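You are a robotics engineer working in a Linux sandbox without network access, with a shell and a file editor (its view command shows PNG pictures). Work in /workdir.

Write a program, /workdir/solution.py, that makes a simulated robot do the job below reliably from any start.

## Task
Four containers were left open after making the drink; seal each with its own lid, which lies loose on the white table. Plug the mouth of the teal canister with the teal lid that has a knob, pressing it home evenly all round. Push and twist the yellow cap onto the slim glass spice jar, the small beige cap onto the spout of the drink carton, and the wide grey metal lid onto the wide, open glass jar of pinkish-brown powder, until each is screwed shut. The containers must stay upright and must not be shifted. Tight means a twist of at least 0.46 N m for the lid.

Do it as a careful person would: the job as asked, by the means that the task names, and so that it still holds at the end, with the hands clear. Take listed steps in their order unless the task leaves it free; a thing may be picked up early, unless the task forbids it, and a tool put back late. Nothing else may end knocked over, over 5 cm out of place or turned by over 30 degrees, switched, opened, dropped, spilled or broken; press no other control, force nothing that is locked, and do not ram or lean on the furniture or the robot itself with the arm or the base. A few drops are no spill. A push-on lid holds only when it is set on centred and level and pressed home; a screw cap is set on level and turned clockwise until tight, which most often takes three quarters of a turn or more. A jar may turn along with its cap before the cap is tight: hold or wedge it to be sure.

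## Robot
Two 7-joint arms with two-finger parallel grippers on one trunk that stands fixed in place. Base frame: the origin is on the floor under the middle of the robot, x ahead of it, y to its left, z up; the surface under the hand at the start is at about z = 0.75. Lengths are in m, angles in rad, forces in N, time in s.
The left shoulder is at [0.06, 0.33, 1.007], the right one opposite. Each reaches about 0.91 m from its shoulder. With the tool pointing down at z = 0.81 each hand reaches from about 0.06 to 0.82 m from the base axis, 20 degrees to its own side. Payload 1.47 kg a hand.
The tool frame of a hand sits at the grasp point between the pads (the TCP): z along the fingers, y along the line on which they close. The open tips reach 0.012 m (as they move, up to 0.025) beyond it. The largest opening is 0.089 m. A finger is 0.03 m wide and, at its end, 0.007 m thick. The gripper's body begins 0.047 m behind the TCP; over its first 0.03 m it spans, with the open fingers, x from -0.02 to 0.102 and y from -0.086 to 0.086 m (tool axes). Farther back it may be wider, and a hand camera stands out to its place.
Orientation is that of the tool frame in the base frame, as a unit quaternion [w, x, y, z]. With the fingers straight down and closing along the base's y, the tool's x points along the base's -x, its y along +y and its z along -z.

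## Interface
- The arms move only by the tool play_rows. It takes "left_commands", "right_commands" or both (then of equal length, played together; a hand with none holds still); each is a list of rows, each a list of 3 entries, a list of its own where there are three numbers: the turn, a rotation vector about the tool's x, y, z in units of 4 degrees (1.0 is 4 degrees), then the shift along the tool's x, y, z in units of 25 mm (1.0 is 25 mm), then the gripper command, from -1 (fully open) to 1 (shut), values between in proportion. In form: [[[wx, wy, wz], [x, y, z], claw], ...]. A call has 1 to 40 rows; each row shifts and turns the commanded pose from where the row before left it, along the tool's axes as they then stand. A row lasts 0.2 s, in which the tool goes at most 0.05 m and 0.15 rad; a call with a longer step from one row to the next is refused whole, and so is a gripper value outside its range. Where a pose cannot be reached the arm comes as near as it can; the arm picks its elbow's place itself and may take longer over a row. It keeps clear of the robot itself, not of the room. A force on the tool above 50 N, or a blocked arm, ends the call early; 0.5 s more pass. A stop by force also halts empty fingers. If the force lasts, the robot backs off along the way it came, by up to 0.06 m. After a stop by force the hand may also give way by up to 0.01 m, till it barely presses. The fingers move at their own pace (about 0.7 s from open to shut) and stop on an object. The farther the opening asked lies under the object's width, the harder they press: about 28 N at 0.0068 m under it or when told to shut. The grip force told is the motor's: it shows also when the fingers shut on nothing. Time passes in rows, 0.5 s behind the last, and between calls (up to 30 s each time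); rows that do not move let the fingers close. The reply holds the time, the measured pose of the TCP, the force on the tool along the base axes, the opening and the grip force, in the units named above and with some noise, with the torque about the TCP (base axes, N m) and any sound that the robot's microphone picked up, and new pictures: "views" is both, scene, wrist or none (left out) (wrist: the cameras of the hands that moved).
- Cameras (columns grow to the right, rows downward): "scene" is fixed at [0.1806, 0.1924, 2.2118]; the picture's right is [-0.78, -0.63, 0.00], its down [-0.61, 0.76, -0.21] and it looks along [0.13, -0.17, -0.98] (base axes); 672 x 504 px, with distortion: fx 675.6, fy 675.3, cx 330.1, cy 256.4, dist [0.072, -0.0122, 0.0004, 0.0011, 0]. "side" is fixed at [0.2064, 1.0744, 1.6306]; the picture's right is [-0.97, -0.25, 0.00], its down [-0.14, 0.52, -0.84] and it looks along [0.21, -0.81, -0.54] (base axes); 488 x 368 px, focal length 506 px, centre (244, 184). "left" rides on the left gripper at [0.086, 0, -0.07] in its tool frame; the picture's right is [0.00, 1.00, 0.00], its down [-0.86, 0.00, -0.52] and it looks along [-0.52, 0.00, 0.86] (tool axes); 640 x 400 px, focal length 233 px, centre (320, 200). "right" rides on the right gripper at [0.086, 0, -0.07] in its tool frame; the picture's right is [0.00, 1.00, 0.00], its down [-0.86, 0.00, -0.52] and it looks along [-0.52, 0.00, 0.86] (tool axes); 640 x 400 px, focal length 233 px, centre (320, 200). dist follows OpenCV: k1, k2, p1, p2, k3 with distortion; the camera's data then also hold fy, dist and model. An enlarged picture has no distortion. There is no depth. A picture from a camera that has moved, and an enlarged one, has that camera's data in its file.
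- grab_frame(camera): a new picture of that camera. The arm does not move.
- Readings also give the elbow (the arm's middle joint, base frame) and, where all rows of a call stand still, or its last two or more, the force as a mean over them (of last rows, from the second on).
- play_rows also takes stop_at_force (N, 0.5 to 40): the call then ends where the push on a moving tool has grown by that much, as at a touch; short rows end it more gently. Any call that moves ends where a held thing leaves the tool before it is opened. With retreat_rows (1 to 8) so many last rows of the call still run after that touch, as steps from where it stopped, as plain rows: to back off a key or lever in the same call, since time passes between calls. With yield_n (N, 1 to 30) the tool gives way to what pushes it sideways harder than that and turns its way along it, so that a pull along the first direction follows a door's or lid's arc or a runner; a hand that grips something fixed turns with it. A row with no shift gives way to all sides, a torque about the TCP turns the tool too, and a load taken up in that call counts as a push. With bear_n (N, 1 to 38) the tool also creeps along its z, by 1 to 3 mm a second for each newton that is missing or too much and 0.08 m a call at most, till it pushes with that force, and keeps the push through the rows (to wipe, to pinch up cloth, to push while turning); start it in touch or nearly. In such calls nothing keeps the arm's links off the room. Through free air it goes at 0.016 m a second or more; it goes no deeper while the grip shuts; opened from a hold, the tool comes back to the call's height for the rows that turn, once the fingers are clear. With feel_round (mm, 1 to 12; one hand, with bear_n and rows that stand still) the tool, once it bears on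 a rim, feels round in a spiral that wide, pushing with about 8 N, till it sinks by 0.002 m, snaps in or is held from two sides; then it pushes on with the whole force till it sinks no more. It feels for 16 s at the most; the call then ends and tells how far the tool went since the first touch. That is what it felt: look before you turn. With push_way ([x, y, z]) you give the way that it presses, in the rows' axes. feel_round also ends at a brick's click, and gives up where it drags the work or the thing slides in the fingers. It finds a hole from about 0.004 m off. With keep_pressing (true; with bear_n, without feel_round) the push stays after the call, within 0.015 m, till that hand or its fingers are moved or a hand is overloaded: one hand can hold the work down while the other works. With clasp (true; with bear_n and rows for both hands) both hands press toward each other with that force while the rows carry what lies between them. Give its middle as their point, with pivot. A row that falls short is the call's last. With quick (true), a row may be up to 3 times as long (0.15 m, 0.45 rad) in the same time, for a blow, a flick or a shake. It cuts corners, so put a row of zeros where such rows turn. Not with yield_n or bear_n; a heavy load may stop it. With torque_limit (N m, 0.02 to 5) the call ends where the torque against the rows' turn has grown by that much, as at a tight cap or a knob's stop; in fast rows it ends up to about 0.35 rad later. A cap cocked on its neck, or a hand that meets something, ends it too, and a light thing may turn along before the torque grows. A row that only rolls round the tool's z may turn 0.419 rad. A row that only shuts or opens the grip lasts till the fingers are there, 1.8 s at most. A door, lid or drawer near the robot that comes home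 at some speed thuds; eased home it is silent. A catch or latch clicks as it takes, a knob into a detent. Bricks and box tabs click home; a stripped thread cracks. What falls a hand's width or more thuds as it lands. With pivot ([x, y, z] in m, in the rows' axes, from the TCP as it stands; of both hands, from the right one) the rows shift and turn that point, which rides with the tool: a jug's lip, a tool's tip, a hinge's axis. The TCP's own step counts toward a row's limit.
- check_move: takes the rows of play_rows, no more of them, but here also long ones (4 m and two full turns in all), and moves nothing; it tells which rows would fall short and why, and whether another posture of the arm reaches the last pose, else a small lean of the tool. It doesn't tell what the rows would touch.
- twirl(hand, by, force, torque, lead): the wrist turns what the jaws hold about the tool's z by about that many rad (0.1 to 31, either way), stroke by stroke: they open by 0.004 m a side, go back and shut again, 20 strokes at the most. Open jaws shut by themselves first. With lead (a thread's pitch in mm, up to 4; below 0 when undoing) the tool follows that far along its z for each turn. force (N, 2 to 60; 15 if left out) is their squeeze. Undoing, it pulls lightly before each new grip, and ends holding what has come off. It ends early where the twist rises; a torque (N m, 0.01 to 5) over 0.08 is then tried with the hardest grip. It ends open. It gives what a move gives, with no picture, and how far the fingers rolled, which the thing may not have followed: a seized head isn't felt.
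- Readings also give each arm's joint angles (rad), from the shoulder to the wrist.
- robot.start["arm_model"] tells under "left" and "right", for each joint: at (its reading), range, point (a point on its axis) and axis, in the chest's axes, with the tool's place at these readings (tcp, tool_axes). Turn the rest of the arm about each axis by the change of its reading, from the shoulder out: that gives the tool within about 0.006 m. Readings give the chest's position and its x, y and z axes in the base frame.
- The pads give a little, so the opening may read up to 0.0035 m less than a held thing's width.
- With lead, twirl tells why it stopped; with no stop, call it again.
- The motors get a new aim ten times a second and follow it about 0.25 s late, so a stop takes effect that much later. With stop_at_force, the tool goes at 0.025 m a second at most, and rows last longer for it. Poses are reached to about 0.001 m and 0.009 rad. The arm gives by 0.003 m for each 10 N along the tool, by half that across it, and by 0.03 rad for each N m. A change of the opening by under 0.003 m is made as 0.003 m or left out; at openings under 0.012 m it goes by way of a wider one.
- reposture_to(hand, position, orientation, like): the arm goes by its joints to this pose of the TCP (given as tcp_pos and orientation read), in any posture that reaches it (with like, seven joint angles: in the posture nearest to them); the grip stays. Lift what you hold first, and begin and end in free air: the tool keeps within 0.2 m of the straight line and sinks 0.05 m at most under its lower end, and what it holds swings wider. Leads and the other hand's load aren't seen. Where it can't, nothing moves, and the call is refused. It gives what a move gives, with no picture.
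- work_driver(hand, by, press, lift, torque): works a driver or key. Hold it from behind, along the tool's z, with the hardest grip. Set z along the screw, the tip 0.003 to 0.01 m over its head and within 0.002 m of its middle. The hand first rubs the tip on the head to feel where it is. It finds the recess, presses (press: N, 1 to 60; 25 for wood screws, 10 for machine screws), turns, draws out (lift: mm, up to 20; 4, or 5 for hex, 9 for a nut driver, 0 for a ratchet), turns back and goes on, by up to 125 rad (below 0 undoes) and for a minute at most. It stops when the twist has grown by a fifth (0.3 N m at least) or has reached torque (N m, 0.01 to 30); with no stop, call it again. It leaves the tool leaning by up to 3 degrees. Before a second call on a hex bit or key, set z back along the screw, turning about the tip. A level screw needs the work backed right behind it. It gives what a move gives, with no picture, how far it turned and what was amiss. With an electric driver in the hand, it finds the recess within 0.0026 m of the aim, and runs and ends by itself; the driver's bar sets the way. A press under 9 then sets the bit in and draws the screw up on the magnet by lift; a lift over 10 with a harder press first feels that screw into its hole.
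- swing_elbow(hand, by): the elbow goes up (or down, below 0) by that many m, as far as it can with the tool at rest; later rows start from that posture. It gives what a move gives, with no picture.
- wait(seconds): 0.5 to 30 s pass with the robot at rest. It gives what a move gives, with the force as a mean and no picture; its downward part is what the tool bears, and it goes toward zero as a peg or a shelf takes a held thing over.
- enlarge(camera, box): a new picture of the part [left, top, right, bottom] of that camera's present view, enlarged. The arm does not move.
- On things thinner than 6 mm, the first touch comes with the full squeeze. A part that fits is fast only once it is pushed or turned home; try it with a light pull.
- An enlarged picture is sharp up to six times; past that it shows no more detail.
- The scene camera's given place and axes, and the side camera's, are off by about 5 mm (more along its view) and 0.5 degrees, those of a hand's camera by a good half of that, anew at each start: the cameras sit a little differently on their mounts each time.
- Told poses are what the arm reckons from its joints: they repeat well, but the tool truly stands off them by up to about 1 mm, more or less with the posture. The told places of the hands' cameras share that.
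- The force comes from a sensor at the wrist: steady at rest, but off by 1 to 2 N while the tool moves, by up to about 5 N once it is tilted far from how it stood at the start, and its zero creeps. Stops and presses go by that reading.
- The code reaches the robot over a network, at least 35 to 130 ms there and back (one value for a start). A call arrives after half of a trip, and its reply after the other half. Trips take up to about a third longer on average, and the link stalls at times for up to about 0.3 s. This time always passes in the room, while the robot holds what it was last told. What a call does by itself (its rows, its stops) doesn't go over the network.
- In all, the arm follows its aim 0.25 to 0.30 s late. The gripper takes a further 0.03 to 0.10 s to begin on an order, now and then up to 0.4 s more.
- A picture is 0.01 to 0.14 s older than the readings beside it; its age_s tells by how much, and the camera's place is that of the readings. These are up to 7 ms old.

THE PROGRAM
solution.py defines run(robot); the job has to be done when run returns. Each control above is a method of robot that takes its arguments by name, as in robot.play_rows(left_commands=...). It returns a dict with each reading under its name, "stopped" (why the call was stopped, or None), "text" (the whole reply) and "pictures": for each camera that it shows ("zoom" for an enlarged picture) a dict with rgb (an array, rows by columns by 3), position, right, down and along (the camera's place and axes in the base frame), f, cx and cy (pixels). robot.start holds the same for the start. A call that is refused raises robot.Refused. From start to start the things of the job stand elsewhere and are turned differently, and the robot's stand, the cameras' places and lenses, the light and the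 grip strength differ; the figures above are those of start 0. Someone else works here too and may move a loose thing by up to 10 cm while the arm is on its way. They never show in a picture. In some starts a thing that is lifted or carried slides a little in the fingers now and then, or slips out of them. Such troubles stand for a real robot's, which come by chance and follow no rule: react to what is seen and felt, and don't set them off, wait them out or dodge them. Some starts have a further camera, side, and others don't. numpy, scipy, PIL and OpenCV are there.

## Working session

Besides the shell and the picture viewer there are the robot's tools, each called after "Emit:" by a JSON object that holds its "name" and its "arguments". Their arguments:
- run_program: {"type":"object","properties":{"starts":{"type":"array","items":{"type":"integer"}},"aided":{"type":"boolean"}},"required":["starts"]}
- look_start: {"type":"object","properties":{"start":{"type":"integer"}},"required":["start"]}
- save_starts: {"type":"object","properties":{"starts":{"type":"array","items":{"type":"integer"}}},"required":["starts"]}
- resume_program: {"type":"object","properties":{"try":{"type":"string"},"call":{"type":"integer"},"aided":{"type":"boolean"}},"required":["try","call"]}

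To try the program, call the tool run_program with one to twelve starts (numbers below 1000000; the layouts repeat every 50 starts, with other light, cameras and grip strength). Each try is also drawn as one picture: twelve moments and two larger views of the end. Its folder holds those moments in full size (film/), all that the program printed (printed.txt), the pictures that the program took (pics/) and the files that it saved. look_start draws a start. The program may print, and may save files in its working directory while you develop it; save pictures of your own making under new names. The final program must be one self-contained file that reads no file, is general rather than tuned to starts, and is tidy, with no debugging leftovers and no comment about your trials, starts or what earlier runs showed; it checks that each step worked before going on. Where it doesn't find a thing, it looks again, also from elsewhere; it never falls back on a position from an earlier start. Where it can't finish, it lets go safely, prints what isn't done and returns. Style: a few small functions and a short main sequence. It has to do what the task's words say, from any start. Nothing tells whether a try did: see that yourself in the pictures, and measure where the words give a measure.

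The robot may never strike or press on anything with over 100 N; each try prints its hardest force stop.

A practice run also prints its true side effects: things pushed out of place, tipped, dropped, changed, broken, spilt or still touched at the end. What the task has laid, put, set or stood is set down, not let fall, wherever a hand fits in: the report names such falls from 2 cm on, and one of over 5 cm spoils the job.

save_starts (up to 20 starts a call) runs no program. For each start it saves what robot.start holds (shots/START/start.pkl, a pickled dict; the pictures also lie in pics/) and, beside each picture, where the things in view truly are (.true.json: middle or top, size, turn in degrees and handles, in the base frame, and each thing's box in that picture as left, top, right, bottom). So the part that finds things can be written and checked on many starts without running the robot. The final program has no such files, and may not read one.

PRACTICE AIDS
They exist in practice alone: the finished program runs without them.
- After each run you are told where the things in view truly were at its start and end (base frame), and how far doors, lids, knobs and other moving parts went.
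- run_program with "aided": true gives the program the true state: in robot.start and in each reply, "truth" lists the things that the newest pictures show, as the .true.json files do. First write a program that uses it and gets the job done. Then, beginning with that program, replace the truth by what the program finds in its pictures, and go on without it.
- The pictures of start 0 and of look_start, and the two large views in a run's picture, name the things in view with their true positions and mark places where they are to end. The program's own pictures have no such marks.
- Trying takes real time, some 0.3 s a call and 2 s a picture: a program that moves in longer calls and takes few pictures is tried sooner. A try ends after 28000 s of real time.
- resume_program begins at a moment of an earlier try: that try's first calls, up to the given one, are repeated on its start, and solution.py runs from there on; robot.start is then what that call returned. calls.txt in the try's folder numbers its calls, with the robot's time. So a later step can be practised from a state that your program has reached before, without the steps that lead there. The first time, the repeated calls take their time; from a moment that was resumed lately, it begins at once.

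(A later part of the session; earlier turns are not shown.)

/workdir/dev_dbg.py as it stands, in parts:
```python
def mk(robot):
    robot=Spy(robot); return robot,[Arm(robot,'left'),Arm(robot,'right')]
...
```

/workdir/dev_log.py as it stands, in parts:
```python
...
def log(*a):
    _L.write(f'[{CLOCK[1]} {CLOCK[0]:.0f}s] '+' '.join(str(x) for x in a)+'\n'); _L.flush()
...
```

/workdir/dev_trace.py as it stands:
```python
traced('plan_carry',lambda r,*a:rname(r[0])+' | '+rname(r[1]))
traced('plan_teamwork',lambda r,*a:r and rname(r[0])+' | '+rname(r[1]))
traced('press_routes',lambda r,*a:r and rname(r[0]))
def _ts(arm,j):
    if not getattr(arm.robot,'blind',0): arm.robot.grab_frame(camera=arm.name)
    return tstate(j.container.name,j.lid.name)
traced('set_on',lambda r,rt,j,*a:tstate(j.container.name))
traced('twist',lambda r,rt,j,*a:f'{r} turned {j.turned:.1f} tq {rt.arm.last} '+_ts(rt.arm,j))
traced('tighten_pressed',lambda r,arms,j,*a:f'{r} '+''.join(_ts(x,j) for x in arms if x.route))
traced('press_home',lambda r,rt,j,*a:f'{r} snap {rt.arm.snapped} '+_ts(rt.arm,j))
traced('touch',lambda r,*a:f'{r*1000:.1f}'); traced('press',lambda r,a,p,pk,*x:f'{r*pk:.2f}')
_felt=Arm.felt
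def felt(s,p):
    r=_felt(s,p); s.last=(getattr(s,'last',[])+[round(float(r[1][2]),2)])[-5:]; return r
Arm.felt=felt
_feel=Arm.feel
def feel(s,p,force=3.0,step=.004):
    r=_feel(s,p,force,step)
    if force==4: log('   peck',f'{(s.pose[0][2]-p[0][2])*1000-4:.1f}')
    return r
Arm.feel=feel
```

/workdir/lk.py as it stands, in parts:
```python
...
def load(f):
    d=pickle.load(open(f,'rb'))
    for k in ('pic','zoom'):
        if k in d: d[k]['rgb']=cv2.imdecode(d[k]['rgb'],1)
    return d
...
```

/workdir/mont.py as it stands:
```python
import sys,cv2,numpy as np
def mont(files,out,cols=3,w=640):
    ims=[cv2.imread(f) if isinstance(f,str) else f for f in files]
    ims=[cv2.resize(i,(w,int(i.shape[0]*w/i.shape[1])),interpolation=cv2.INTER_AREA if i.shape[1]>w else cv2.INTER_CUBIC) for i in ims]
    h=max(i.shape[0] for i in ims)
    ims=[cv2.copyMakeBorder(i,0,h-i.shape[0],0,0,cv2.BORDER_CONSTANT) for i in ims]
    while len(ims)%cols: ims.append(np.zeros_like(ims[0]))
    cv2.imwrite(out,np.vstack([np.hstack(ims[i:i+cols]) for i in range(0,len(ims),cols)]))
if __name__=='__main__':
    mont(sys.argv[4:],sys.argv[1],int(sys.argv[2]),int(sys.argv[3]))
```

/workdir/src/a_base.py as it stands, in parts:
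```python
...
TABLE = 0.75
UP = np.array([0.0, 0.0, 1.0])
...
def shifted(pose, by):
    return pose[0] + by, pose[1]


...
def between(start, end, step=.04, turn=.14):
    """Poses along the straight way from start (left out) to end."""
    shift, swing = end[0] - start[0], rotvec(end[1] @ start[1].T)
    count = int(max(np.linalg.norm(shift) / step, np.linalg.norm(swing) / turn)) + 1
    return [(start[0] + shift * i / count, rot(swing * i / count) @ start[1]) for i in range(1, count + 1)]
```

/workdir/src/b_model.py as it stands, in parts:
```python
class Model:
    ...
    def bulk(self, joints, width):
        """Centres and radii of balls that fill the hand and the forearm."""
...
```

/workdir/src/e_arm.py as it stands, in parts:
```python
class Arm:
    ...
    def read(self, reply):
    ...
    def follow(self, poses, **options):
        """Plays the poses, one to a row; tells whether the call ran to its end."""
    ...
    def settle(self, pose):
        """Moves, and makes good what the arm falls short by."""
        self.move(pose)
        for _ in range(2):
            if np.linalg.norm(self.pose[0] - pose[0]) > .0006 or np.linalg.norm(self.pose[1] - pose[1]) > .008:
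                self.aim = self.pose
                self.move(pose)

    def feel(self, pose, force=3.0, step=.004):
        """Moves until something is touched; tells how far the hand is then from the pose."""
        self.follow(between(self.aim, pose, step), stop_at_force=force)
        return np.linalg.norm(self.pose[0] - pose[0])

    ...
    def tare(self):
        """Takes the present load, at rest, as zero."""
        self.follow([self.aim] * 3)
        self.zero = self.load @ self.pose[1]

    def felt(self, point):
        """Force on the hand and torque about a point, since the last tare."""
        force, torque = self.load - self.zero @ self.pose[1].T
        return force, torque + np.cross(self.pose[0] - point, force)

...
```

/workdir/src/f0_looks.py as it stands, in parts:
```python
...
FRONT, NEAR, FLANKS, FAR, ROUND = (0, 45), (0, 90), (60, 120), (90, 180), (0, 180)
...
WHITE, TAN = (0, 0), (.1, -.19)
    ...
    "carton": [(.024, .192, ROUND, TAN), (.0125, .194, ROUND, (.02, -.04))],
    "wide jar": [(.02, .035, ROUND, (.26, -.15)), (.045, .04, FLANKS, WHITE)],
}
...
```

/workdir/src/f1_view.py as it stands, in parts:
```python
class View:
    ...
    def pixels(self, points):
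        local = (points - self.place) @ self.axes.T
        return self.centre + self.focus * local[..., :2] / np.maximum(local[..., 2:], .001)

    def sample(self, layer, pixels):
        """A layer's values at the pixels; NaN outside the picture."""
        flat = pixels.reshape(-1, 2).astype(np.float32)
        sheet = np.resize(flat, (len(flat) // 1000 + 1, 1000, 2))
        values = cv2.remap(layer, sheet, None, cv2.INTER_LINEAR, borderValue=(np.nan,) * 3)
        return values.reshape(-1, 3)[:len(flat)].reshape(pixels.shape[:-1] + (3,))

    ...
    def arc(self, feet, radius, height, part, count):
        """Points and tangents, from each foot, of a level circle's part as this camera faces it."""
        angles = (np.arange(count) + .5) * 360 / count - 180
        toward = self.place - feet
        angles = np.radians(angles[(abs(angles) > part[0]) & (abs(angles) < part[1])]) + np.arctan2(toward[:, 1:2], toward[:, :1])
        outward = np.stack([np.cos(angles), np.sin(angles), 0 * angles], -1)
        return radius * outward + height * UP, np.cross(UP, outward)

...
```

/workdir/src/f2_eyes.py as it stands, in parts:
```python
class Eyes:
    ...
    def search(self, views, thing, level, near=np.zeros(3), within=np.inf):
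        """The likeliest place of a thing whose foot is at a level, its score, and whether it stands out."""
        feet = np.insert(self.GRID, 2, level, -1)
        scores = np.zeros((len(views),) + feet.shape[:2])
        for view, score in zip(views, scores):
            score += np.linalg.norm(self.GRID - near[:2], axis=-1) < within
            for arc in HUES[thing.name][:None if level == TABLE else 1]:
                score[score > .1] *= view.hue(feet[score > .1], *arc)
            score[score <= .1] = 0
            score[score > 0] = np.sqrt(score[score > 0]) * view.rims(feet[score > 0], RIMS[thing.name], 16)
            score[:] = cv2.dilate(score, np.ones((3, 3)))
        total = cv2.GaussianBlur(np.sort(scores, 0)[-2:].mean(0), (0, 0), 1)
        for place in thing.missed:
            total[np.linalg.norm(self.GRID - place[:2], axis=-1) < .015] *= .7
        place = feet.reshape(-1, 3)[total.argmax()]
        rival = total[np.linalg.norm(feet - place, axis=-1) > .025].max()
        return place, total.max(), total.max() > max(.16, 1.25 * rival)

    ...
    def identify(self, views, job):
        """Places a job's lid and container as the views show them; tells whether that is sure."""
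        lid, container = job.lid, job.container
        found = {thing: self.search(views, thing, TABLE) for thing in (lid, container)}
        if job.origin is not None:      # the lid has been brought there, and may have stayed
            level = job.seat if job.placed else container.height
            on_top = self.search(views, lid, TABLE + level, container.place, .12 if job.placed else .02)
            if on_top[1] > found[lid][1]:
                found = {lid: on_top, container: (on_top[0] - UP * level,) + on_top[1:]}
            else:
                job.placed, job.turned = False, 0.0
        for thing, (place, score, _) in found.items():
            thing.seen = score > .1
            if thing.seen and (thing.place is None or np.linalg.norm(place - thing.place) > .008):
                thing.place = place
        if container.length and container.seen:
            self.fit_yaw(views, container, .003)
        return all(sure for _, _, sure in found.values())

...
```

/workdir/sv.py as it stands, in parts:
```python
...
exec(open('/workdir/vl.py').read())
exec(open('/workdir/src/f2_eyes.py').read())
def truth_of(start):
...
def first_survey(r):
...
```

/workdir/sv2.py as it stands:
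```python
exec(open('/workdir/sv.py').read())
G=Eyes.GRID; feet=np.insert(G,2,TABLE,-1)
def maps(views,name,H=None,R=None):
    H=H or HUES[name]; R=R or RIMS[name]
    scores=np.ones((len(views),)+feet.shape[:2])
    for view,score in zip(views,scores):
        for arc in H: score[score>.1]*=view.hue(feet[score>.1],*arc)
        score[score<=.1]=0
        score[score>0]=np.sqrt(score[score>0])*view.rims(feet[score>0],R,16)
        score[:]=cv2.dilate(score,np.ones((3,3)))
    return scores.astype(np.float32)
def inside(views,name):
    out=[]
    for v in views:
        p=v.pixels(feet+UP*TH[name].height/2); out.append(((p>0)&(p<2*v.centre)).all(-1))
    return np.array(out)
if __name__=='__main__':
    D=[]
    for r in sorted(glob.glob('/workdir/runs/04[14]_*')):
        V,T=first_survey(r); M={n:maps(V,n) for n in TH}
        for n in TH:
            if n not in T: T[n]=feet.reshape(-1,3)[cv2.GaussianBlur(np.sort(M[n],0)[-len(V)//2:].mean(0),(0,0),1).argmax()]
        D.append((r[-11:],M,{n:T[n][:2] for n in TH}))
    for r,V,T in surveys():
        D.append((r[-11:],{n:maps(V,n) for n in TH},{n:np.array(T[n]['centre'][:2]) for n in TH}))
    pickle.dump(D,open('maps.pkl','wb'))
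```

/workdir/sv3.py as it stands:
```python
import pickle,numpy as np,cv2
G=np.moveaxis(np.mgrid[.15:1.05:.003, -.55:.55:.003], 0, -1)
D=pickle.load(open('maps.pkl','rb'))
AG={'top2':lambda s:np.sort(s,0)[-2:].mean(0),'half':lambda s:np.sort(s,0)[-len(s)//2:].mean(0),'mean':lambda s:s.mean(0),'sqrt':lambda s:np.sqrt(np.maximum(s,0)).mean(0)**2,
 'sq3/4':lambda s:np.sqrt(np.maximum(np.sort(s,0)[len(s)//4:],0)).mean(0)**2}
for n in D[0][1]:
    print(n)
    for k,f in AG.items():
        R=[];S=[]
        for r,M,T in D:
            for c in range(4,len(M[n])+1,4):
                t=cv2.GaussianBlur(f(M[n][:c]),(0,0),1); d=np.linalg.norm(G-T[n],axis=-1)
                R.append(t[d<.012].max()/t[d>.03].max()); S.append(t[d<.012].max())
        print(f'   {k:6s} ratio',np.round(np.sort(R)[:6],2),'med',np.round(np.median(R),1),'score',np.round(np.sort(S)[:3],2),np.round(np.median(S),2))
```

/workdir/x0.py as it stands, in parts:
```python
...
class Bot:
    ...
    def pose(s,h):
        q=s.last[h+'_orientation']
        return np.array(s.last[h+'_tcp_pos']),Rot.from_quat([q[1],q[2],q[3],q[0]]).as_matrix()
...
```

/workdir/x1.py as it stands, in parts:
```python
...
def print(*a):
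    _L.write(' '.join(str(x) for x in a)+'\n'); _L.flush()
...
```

```bash
cd /workdir; python - <<'E'
s=open('sv2.py').read()
s=s.replace("""        D.append((r[-11:],{n:maps(V,n) for n in TH},{n:np.array(T[n]['centre'][:2]) for n in TH}))""","""        M={n:maps(V,n) for n in TH}
        D.append((r[-11:],M,{n:np.array(T[n]['centre'][:2]) if n in T else G.reshape(-1,2)[cv2.GaussianBlur(np.sort(M[n],0)[-2:].mean(0),(0,0),1).argmax()] for n in TH}))""")
open('sv2.py','w').write(s)
E
python sv2.py; python sv3.py
```

```text
teal lid
   top2   ratio [  28.29   37.65   80.83  139.6   646.37 1127.98] med 8239.0 score [0.4  0.45 0.47] 0.55
   half   ratio [  28.29   37.65   80.83  385.78 1127.98 1230.56] med 14700.6 score [0.4  0.45 0.47] 0.53
   mean   ratio [  53.26   64.14  140.8   385.78 1241.97 1793.48] med 17918.8 score [0.2  0.23 0.24] 0.28
   sqrt   ratio [ 175.86  212.48  547.38 2308.72 2697.33 7951.56] med 82163.6 score [0.1  0.12 0.12] 0.14
   sq3/4  ratio [ 106.3   123.17  330.68 2308.72 2697.33 4660.77] med 70764.3 score [0.17 0.21 0.21] 0.25
canister
   top2   ratio [0.71 1.28 1.36 3.93 4.05 4.64] med 9.1 score [0.03 0.04 0.04] 0.34
   half   ratio [0.71 1.28 1.36 4.32 4.54 5.45] med 9.8 score [0.03 0.04 0.04] 0.32
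   mean   ratio [0.63 1.28 1.36 4.67 4.93 6.98] med 10.9 score [0.01 0.02 0.02] 0.18
   sqrt   ratio [0.22 2.35 2.42 5.7  6.53 7.26] med 15.0 score [0.   0.01 0.01] 0.11
   sq3/4  ratio [0.22 2.35 2.42 5.7  6.53 7.26] med 14.8 score [0.01 0.01 0.02] 0.2
yellow cap
   top2   ratio [6.44 7.29 7.6  8.46 8.78 8.89] med 11.0 score [0.46 0.46 0.48] 0.52
   half   ratio [6.44 7.29 8.78 9.02 9.34 9.34] med 13.2 score [0.46 0.46 0.46] 0.51
   mean   ratio [ 7.26  8.06 12.04 14.51 14.9  15.59] med 21.0 score [0.27 0.29 0.3 ] 0.43
   sqrt   ratio [ 8.96 12.34 23.6  26.04 26.82 27.87] med 56.3 score [0.19 0.21 0.25] 0.4
   sq3/4  ratio [ 6.86 11.85 20.72 21.83 21.96 22.94] med 40.0 score [0.33 0.37 0.37] 0.48
spice jar
   top2   ratio [1.85 1.95 2.03 2.06 2.31 2.33] med 3.3 score [0.15 0.16 0.17] 0.23
   half   ratio [1.85 1.95 2.03 2.06 2.31 2.4 ] med 3.4 score [0.14 0.14 0.15] 0.22
   mean   ratio [1.85 1.95 2.03 2.06 2.4  2.63] med 4.2 score [0.07 0.07 0.08] 0.13
   sqrt   ratio [2.35 2.72 2.9  3.54 3.6  3.87] med 9.4 score [0.04 0.04 0.04] 0.07
   sq3/4  ratio [2.35 2.72 2.9  3.6  3.6  3.87] med 7.8 score [0.06 0.07 0.07] 0.13
beige cap
   top2   ratio [3.14 3.2  3.36 3.38 3.71 3.71] med 4.5 score [0.36 0.37 0.38] 0.44
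   half   ratio [3.14 3.2  3.36 3.38 3.71 3.74] med 4.9 score [0.36 0.37 0.38] 0.44
   mean   ratio [3.64 4.03 4.11 4.26 4.41 4.49] med 7.1 score [0.21 0.25 0.25] 0.36
   sqrt   ratio [2.79 3.89 4.07 4.4  4.46 4.47] med 8.4 score [0.11 0.18 0.19] 0.36
   sq3/4  ratio [3.94 3.99 4.03 4.06 4.32 4.47] med 7.1 score [0.19 0.3  0.31] 0.4
carton
   top2   ratio [0.57 3.86 4.24 4.81 5.05 5.27] med 6.4 score [0.02 0.2  0.21] 0.32
   half   ratio [0.57 3.86 4.24 4.81 5.05 5.27] med 6.5 score [0.02 0.2  0.21] 0.31
   mean   ratio [0.57 3.86 4.25 4.81 5.05 5.27] med 6.5 score [0.01 0.1  0.1 ] 0.16
   sqrt   ratio [0.36 2.11 2.74 3.01 3.11 3.37] med 6.1 score [0.   0.02 0.03] 0.07
   sq3/4  ratio [0.36 2.11 2.74 3.01 3.11 3.37] med 6.1 score [0.   0.04 0.05] 0.13
grey lid
   top2   ratio [1.08 1.1  1.39 1.41 1.63 1.66] med 2.3 score [0.15 0.15 0.19] 0.37
   half   ratio [1.08 1.1  1.12 1.14 1.14 1.16] med 2.3 score [0.13 0.13 0.14] 0.37
   mean   ratio [0.85 0.9  0.92 0.94 0.94 0.98] med 2.5 score [0.07 0.07 0.07] 0.32
   sqrt   ratio [0.51 0.53 0.54 0.54 0.6  0.69] med 2.4 score [0.03 0.04 0.04] 0.32
   sq3/4  ratio [0.65 0.66 0.66 0.71 0.78 0.88] med 2.5 score [0.06 0.06 0.06] 0.35
wide jar
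   top2   ratio [0.75 1.04 1.15 1.16 1.21 1.24] med 1.9 score [0.16 0.18 0.21] 0.27
   half   ratio [1.04 1.17 1.25 1.26 1.42 1.62] med 2.1 score [0.16 0.16 0.18] 0.27
   mean   ratio [1.06 1.21 1.25 1.25 1.62 1.63] med 2.1 score [0.08 0.08 0.09] 0.13
   sqrt   ratio [0.95 0.97 1.09 1.1  1.11 1.14] med 1.7 score [0.04 0.04 0.04] 0.07
   sq3/4  ratio [1.03 1.24 1.27 1.31 1.37 1.39] med 1.9 score [0.07 0.07 0.08] 0.12
```

```bash
cd /workdir; cat > sv4.py <<'E'
__name__='x'
exec(open('/workdir/sv2.py').read())
D=pickle.load(open('maps.pkl','rb')); TT={r:T for r,M,T in D}
S=[(r[-11:],first_survey(r)[0]) for r in sorted(glob.glob('/workdir/runs/04[14]_*'))]
def crop(v,p,rad,size=160):
    c=v.pixels(p); h=v.focus*rad/((p-v.place)@v.axes[2])
    M=np.array([[size/2/h,0,size/2-c[0]*size/2/h],[0,size/2/h,size/2-c[1]*size/2/h]])
    return cv2.warpAffine(np.clip(v.colours*200,0,255).astype(np.uint8),M,(size,size),flags=cv2.INTER_CUBIC)[...,::-1]
E
python - <<'E'
exec(open('/workdir/sv4.py').read())
rows=[]
for r,V in S:
    if r in('044_start14','/044_start1','/044_start2'):
        rows.append(np.hstack([crop(v,np.r_[TT[r]['wide jar'],.8],.08) for v in V[:8]]))
    if r in('/044_start1','/041_start2'):
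        rows.append(np.hstack([crop(v,np.r_[TT[r]['grey lid'],.76],.08) for v in V[:8]]))
cv2.imwrite('v/m.png',np.vstack(rows))
E
```

```text
(no output)
```

View /workdir/v/m.png

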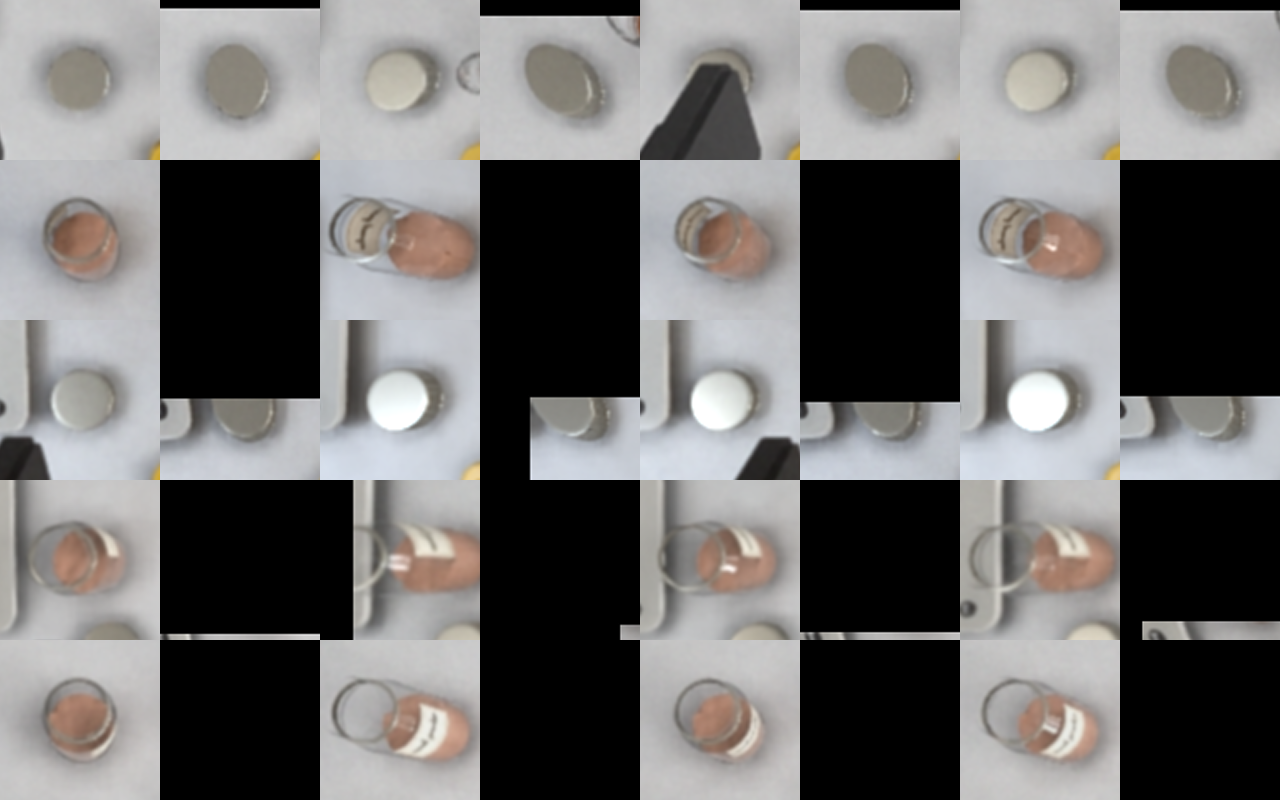

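```bash
cd /workdir; cat > sv5.py <<'E'
exec(open('/workdir/sv4.py').read())
def ev(n,H,R,k='half'):
    Rr=[];Ss=[];who=[]
    for r,V in S:
        M=maps(V,n,H,R)
        for c in range(4,len(V)+1,4):
            s=np.sort(M[:c],0); t=cv2.GaussianBlur((s[-c//2:] if k=='half' else s[-2:]).mean(0),(0,0),1); d=np.linalg.norm(G-TT[r][n],axis=-1)
            Rr.append(t[d<.012].max()/t[d>.03].max()); Ss.append(t[d<.012].max()); who.append((r[-7:],c,G[d>.03][t[d>.03].argmax()].round(2)))
    print('ratio',np.round(np.sort(Rr)[:5],2),'med',np.round(np.median(Rr),1),'score',np.round(np.sort(Ss)[:3],2),np.round(np.median(Ss),2),who[np.argmin(Rr)],flush=True)
E
python - <<'E'
exec(open('/workdir/sv5.py').read())
P=(.26,-.15); W=(.045,.04,FLANKS,WHITE)
for r,V in S[:14:3]:
    f=np.r_[TT[r]['wide jar'],TABLE][None]
    for arc in((.02,.035,ROUND),(.029,.008,NEAR),(.028,.05,ROUND),(.028,.03,FLANKS)):
        c=np.vstack([np.log(v.sample(v.colours,v.pixels(f[:,None]+v.arc(f,*arc,8)[0]))+.03)[0] for v in V[0::2]]); print(np.nanmedian(np.c_[c[:,::2]-c[:,1:2],c[:,1]],0),end=' ')
    print()
ev('wide jar',None,None)
ev('wide jar',[(.02,.035,ROUND,P),(.029,.008,NEAR,P),W],None)
ev('wide jar',[(.028,.03,ROUND,P),W],None)
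ev('wide jar',[(.029,.008,NEAR,P),(.028,.04,FLANKS,P),W],None)
ev('wide jar',[(.029,.008,NEAR,P),(.027,.045,FAR,P),W],None)
ev('wide jar',[(.029,.008,NEAR,P),(.027,.045,FAR,P)],[(.028,.101,ROUND),(.034,0,NEAR)])
E
```

```text
[ 0.26 -0.15 -0.44] [ 0.19 -0.09 -0.44] [ 0.21 -0.11 -0.41] [ 0.25 -0.14 -0.42] 
[ 0.22 -0.13 -0.44] [ 0.11 -0.06 -0.4 ] [ 0.08 -0.07 -0.33] [ 0.17 -0.12 -0.36] 
[ 0.26 -0.15 -0.44] [ 0.19 -0.1  -0.44] [ 0.2  -0.11 -0.41] [ 0.24 -0.13 -0.42] 
[ 0.22 -0.13 -0.44] [ 0.16 -0.08 -0.32] [ 0.07 -0.08 -0.29] [ 0.21 -0.11 -0.4 ] 
[ 0.22 -0.12 -0.38] [ 0.15 -0.07 -0.35] [ 0.07 -0.06 -0.33] [ 0.21 -0.11 -0.33] 
ratio [1.04 1.17 1.25 1.62 1.63] med 2.0 score [0.16 0.16 0.21] 0.25 ('start14', 4, array([0.76, 0.1 ]))
ratio [1.8  2.05 2.33 2.46 2.56] med 3.4 score [0.09 0.12 0.15] 0.18 ('start14', 8, array([1.01, 0.49]))
ratio [1.18 1.46 1.48 1.82 1.92] med 2.3 score [0.14 0.15 0.2 ] 0.23 ('start14', 4, array([0.76, 0.11]))
ratio [1.57 1.62 1.7  1.83 2.13] med 2.8 score [0.08 0.1  0.12] 0.16 ('start14', 4, array([1.03, 0.17]))
ratio [1.23 1.31 1.34 1.42 1.44] med 2.4 score [0.06 0.06 0.07] 0.11 ('start14', 8, array([1.03, 0.17]))
ratio [0.91 0.95 1.   1.04 1.05] med 1.3 score [0.08 0.09 0.1 ] 0.16 ('start14', 8, array([1.  , 0.48]))
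```

```bash
cd /workdir; sed -i "s|s\[-c//2:\] if k=='half'|s[-(c//4+1):] if k=='half'|" sv5.py; python - <<'E'
exec(open('/workdir/sv5.py').read())
P=(.26,-.15); W=(.045,.04,FLANKS,WHITE)
ev('wide jar',[(.02,.035,ROUND,P),(.028,.01,NEAR,(.2,-.1)),W],None)
ev('wide jar',[(.02,.035,ROUND,(.24,-.14)),(.028,.01,NEAR,(.22,-.12)),W],None)
ev('wide jar',[(.02,.035,ROUND,(.24,-.14)),(.028,.008,FRONT,(.22,-.12)),W],None)
ev('grey lid',None,None)
ev('grey lid',[(.018,.015,ROUND,(.02,-.06)),(.045,0,ROUND,WHITE)],None)
ev('grey lid',[(.018,.015,ROUND,(.02,-.06)),(.006,.015,ROUND,(.02,-.06)),(.045,0,ROUND,WHITE)],None)
E
```

```text
ratio [2.16 2.3  2.5  2.64 2.97] med 3.6 score [0.12 0.16 0.18] 0.22 ('_start4', 4, array([ 0.93, -0.08]))
ratio [2.14 2.29 2.4  2.65 2.71] med 3.9 score [0.12 0.16 0.18] 0.21 ('start14', 8, array([1.01, 0.49]))
ratio [2.06 2.76 2.82 2.91 2.92] med 3.3 score [0.12 0.17 0.17] 0.21 ('start14', 4, array([1.03, 0.18]))
ratio [1.08 1.1  1.25 1.25 1.35] med 2.4 score [0.15 0.15 0.16] 0.33 ('_start1', 4, array([0.55, 0.26]))
ratio [1.16 1.19 1.35 1.4  1.45] med 2.0 score [0.17 0.17 0.19] 0.31 ('_start1', 4, array([0.55, 0.26]))
ratio [0.91 0.99 1.18 1.23 1.4 ] med 2.4 score [0.1  0.11 0.14] 0.29 ('_start1', 8, array([ 1.02, -0.35]))
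```

```bash
cd /workdir; python - <<'E'
s=open('src/f0_looks.py').read()
s=s.replace('''"wide jar": [(.02, .035, ROUND, (.26, -.15)), (.045''','''"wide jar": [(.02, .035, ROUND, (.24, -.14)), (.028, .01, NEAR, (.22, -.12)), (.045''')
open('src/f0_looks.py','w').write(s)
s=open('src/f2_eyes.py').read()
s=s.replace("np.sort(scores, 0)[-2:].mean(0)","np.sort(scores, 0)[-1 - len(views) // 4:].mean(0)")
s=s.replace("max(.16, 1.25 * rival)","max(.13, 1.35 * rival)").replace("thing.seen = score > .1\n","thing.seen = score > .08\n")
open('src/f2_eyes.py','w').write(s)
E
grep -n "" runs/044_start1/calls.txt | sed -n '225,250p' | cut -c1-220; ls runs/044_start1/film runs/044_start1/pics | tr '\n' ' ' | cut -c1-300
```

```text
runs/044_start1/film: 00_0s.png 01_17s.png 02_37s.png 03_68s.png 04_105s.png 05_125s.png 06_160s.png 07_190s.png 08_225s.png 09_264s.png 10_312s.png 11_353s.png  runs/044_start1/pics: 000_left.json 000_left.png 000_right.json 000_right.png 000_scene.json 000_scene.png 000_side.json 000_side.png 004_
```

```bash
cd /workdir; sed -n '186,200p' runs/044_start1/calls.txt | cut -c1-260; python mont.py v/m.png 2 640 runs/044_start1/film/10_312s.png runs/044_start1/pics/$(ls runs/044_start1/pics | grep zoom.png | tail -3 | head -1)
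```

```text
186 297.4 s play_rows
187 300.6 s reposture_to
188 303.3 s play_rows
189 303.4 s enlarge
190 304.8 s play_rows
191 305.6 s play_rows
192 307.6 s play_rows
193 309.2 s play_rows
194 312.2 s play_rows
195 315.2 s reposture_to
196 316.4 s play_rows
197 318.3 s reposture_to
198 318.3 s grab_frame
199 320.1 s reposture_to
200 320.2 s grab_frame
```

View /workdir/v/m.png

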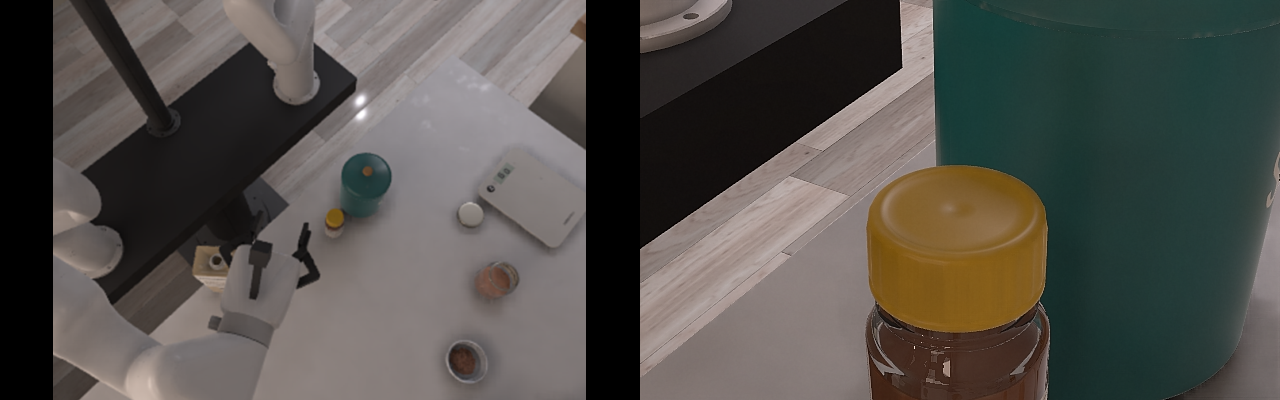

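```bash
cd /workdir; cat dbg.sh dev_dbg.py; cat > d1.py <<'E'
def run(robot):
    s=robot.start
    print(s['text'][:900])
    robot,(a,b)=mk(robot)
    c,r=b.model.bulk(b.joints[None],b.width); 
    print(np.c_[c[0],r,c[0][:,2]-r-TABLE].round(3)[-12:])
    o=robot.grab_frame(camera='scene'); o=robot.grab_frame(camera='side'); o=robot.grab_frame(camera='left')
E
sh dbg.sh d1.py
```

```text
cd /workdir; cat src/[a-h]*.py dev_log.py dev_trace.py dev_eyes.py dev_dbg.py $1 > solution.py; echo "ONLY=[]" >> solution.py; python -c "import ast;ast.parse(open('/workdir/solution.py').read())"
def mk(robot):
    robot=Spy(robot); return robot,[Arm(robot,'left'),Arm(robot,'right')]
def rel(a,n):
    a.robot.grab_frame(camera=a.name); t=TRUTH[n]; return f"{np.round((np.array(t['centre'])-a.pose[0])@a.pose[1]*1000,1)} z{t['centre'][2]} t{t['tilt']} w{a.width} F{a.load[0]}"
```

Emit:
{"name": "resume_program", "arguments": {"try": "044_start1", "call": 191, "aided": true}}

```text
start 1: the program ran to its end; ended at 306 s after 3 calls; force stops 0; side effects: none; picture: runs/045_start1/film.png
truly, at the start (base frame, m): canister middle [0.412, 0.208, 0.817], turned 117.0 degrees; spice jar middle [0.422, 0.096, 0.8], turned 167.0 degrees; almond drink carton middle [0.344, -0.147, 0.851], turned -139.0 degrees; carob jar middle [0.762, 0.26, 0.801], turned 161.0 degrees; lid middle [0.55, 0.268, 0.759], turned -90.0 degrees; lid middle [0.48, -0.232, 0.755], turned -90.0 degrees; lid middle [0.63, 0.358, 0.757], turned -90.0 degrees
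truly, at the end (base frame, m): canister middle [0.412, 0.208, 0.817], turned 117.0 degrees; spice jar middle [0.422, 0.101, 0.8], turned 109.0 degrees; almond drink carton middle [0.344, -0.147, 0.851], turned -139.0 degrees; carob jar middle [0.762, 0.26, 0.801], turned 161.0 degrees; lid middle [0.422, 0.101, 0.845], turned -142.0 degrees; lid middle [0.412, 0.209, 0.894], turned -90.0 degrees; lid middle [0.63, 0.358, 0.757], turned -90.0 degrees; lid middle [0.48, -0.232, 0.755], turned -90.0 degrees; kitchen scale tare button middle [0.622, 0.441, 0.769], slid to -0.0 (shut 0.0, open 0.002); small dish middle [0.825, 0.087, 0.763], turned -90.0 degrees
truly, parts that move: kitchen scale tare button slides from 0 (shut) to 2 (open) mm: -0 at the start, -0 to -0 on the way, -0 at the end; syrup bottle flip lid turns from 0 (shut) to 150 (open) degrees: -0 at the start, -0 to -0 on the way, -0 at the end
time_s: 305.6
left_tcp_pos: [0.3002, 0.4698, 1.1697]
left_orientation: [-0.002, 0.98, 0.198, 0.0]
left_wrist_force: [-0.2, -0.1, 0.6]
left_ft_torque: [0.01, -0.03, 0.0]
left_gripper_width: 0.0531
left_grip_force: 0.0
left_joint angles: [-0.518, -0.597, -0.003, 1.988, -0.005, 1.751, -0.124]
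left_elbow: [-0.0449, 0.2702, 1.2788]
right_tcp_pos: [0.4284, 0.095, 0.8082]
right_orientation: [-0.558, 0.381, 0.664, 0.321]
right_wrist_force: [-0.9, 0.0, -3.9]
right_ft_torque: [0.5, 0.27, -0.1]
right_gripper_width: 0.068
right_grip_force: 0.0
right_joint angles: [0.019, 0.902, 0.499, 1.789, 1.112, 1.194, -2.519]
right_elbow: [0.318, -0.2999, 1.152]
right joints allow a turn about the tool's z of: [5.585, -0.524]
chest position: [-0.0002, 0.0002, 1.0069]
chest axes: [[1.0, 0.0, 0.0], [0.0, 1.0, 0.0], [0.0, 0.0, 1.0]]
[[ 0.454  0.051  0.9    0.027  0.123]
 [ 0.481  0.006  0.882  0.022  0.11 ]
 [ 0.505 -0.037  0.835  0.044  0.041]
 [ 0.527 -0.075  0.843  0.046  0.047]
 [ 0.551 -0.115  0.851  0.05   0.051]
 [ 0.318 -0.3    1.152  0.08   0.322]
 [ 0.365 -0.257  1.092  0.075  0.267]
 [ 0.412 -0.214  1.032  0.06   0.222]
 [ 0.436 -0.188  0.939  0.048  0.141]
 [ 0.495 -0.144  0.99   0.048  0.192]
 [ 0.478 -0.15   0.886  0.048  0.088]
 [ 0.536 -0.106  0.937  0.048  0.139]]
```

```bash
cd /workdir; cat > d1.py <<'E'
def run(robot):
    s=robot.start
    print(s['stopped'], '|', s['text'][900:1400])
    robot,(a,b)=mk(robot)
    p=b.pose
    b.tare(); print(b.load[0],b.pose[0])
    for k in range(3):
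        print(b.feel(shifted(p,UP*-.024)),b.stopped,b.load[0],b.pose[0]); b.tare(); print(b.load[0])
        b.settle(p)
E
sh dbg.sh d1.py
```

```text
(no output)
```

Emit:
{"name": "resume_program", "arguments": {"try": "044_start1", "call": 191, "aided": true}}

```text
start 1: the program ran to its end; ended at 323 s after 14 calls; force stops 0; side effects: none; picture: runs/046_start1/film.png
truly, at the start (base frame, m): canister middle [0.412, 0.208, 0.817], turned 117.0 degrees; spice jar middle [0.422, 0.096, 0.8], turned 167.0 degrees; almond drink carton middle [0.344, -0.147, 0.851], turned -139.0 degrees; carob jar middle [0.762, 0.26, 0.801], turned 161.0 degrees; lid middle [0.55, 0.268, 0.759], turned -90.0 degrees; lid middle [0.48, -0.232, 0.755], turned -90.0 degrees; lid middle [0.63, 0.358, 0.757], turned -90.0 degrees
truly, at the end (base frame, m): canister middle [0.412, 0.208, 0.817], turned 117.0 degrees; spice jar middle [0.422, 0.101, 0.8], turned 109.0 degrees; almond drink carton middle [0.344, -0.147, 0.851], turned -139.0 degrees; carob jar middle [0.762, 0.26, 0.801], turned 161.0 degrees; lid middle [0.422, 0.101, 0.845], turned -142.0 degrees; lid middle [0.412, 0.209, 0.894], turned -90.0 degrees; lid middle [0.63, 0.358, 0.757], turned -90.0 degrees; lid middle [0.48, -0.232, 0.755], turned -90.0 degrees; kitchen scale tare button middle [0.622, 0.441, 0.769], slid to -0.0 (shut 0.0, open 0.002); small dish middle [0.825, 0.087, 0.763], turned -90.0 degrees
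truly, parts that move: kitchen scale tare button slides from 0 (shut) to 2 (open) mm: -0 at the start, -0 to -0 on the way, -0 at the end
None | 
[-1.   0.  -3.8] [0.4285 0.095  0.8082]
0.005808614292583069 stopped in row 7 (right hand): the force on the tool changed by as much as was asked; the commanded pose now lies on the row's line, as far along as the tool got [-0.9  0.1 -3.7] [0.4285 0.0953 0.79  ]
[-1.   0.4 -3.7]
0.00612372435695794 stopped in row 7 (right hand): the force on the tool changed by as much as was asked; the commanded pose now lies on the row's line, as far along as the tool got [-1.2  0.  -3.7] [0.4279 0.0952 0.7903]
[-1.2  0.1 -3.6]
0.005821511831131182 stopped in row 7 (right hand): the force on the tool changed by as much as was asked; the commanded pose now lies on the row's line, as far along as the tool got [-1.   0.2 -3.7] [0.4279 0.095  0.79  ]
[-1.   0.1 -3.9]
```

```bash
cd /workdir; cat > d1.py <<'E'
def run(robot):
    robot,(a,b)=mk(robot)
    p=b.pose
    b.tare()
    for dz in (.016,.018,.02,.022,.024,.026,.028):
        b.follow(between(b.aim,shifted(p,UP*-dz),.004)+[shifted(p,UP*-dz)]*3); f,t=b.felt(b.pose[0]); print(dz,b.pose[0],(f@b.pose[1]).round(1),(t@b.pose[1]).round(2))
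        if np.linalg.norm(f)>8: break
    b.settle(p)
    for f in (3,4,5):
        print(f,b.feel(shifted(p,UP*-.024),f),b.stopped is None); b.settle(p)
E
sh dbg.sh d1.py
```

```text
(no output)
```

Emit:
{"name": "resume_program", "arguments": {"try": "044_start1", "call": 191, "aided": true}}

```text
start 1: the program ran to its end; ended at 327 s after 16 calls; force stops 0; side effects: none; picture: runs/047_start1/film.png
truly, at the start (base frame, m): canister middle [0.412, 0.208, 0.817], turned 117.0 degrees; spice jar middle [0.422, 0.096, 0.8], turned 167.0 degrees; almond drink carton middle [0.344, -0.147, 0.851], turned -139.0 degrees; carob jar middle [0.762, 0.26, 0.801], turned 161.0 degrees; lid middle [0.55, 0.268, 0.759], turned -90.0 degrees; lid middle [0.48, -0.232, 0.755], turned -90.0 degrees; lid middle [0.63, 0.358, 0.757], turned -90.0 degrees
truly, at the end (base frame, m): canister middle [0.412, 0.208, 0.817], turned 117.0 degrees; spice jar middle [0.422, 0.101, 0.8], turned 109.0 degrees; almond drink carton middle [0.344, -0.147, 0.851], turned -139.0 degrees; carob jar middle [0.762, 0.26, 0.801], turned 161.0 degrees; lid middle [0.422, 0.101, 0.845], turned -142.0 degrees; lid middle [0.412, 0.209, 0.894], turned -90.0 degrees; lid middle [0.48, -0.232, 0.755], turned -90.0 degrees; lid middle [0.63, 0.358, 0.757], turned -90.0 degrees; kitchen scale tare button middle [0.622, 0.441, 0.769], slid to -0.0 (shut 0.0, open 0.002); small dish middle [0.825, 0.087, 0.763], turned -90.0 degrees
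truly, parts that move: kitchen scale tare button slides from 0 (shut) to 2 (open) mm: -0 at the start, -0 to -0 on the way, -0 at the end
0.016 [0.4284 0.0953 0.7924] [-0.1  0.2  0.3] [0.02 0.01 0.01]
0.018 [0.4286 0.0955 0.7903] [-0.1  0.1  0.2] [0.01 0.01 0.01]
0.02 [0.4288 0.0957 0.7896] [ 2.9 -0.7 -0.2] [-0.06 -0.27  0.07]
0.022 [0.4288 0.0962 0.789 ] [ 5.6 -2.  -1.3] [-0.14 -0.54  0.12]
0.024 [0.4287 0.0963 0.7886] [ 8.2 -1.5 -0.7] [-0.13 -0.74  0.18]
3 0.005711392124517491 False
4 0.0059380131357214235 False
5 0.00580775343829267 False
```

```bash
cd /workdir; python - <<'E'
exec(open('/workdir/sv.py').read())
V,T=first_survey('/workdir/runs/044_start1')
v=V[1]; im=np.clip(v.colours*200,0,255).astype(np.uint8)[...,::-1].copy()
c=v.pixels(np.array([.473,.02,.75])); cv2.circle(im,tuple(c.astype(int).tolist()),12,(0,0,255),1)
f=cv2.imread('/workdir/runs/047_start1/film/'+sorted(__import__('os').listdir('/workdir/runs/047_start1/film'))[1])
cv2.imwrite('v/m.png',np.hstack([im,cv2.resize(f,(int(f.shape[1]*400/f.shape[0]),400))]))
E
ls runs/045_start1/pics
```

```text
223_scene.json
223_scene.png
224_side.json
224_side.png
225_left.json
225_left.png
```

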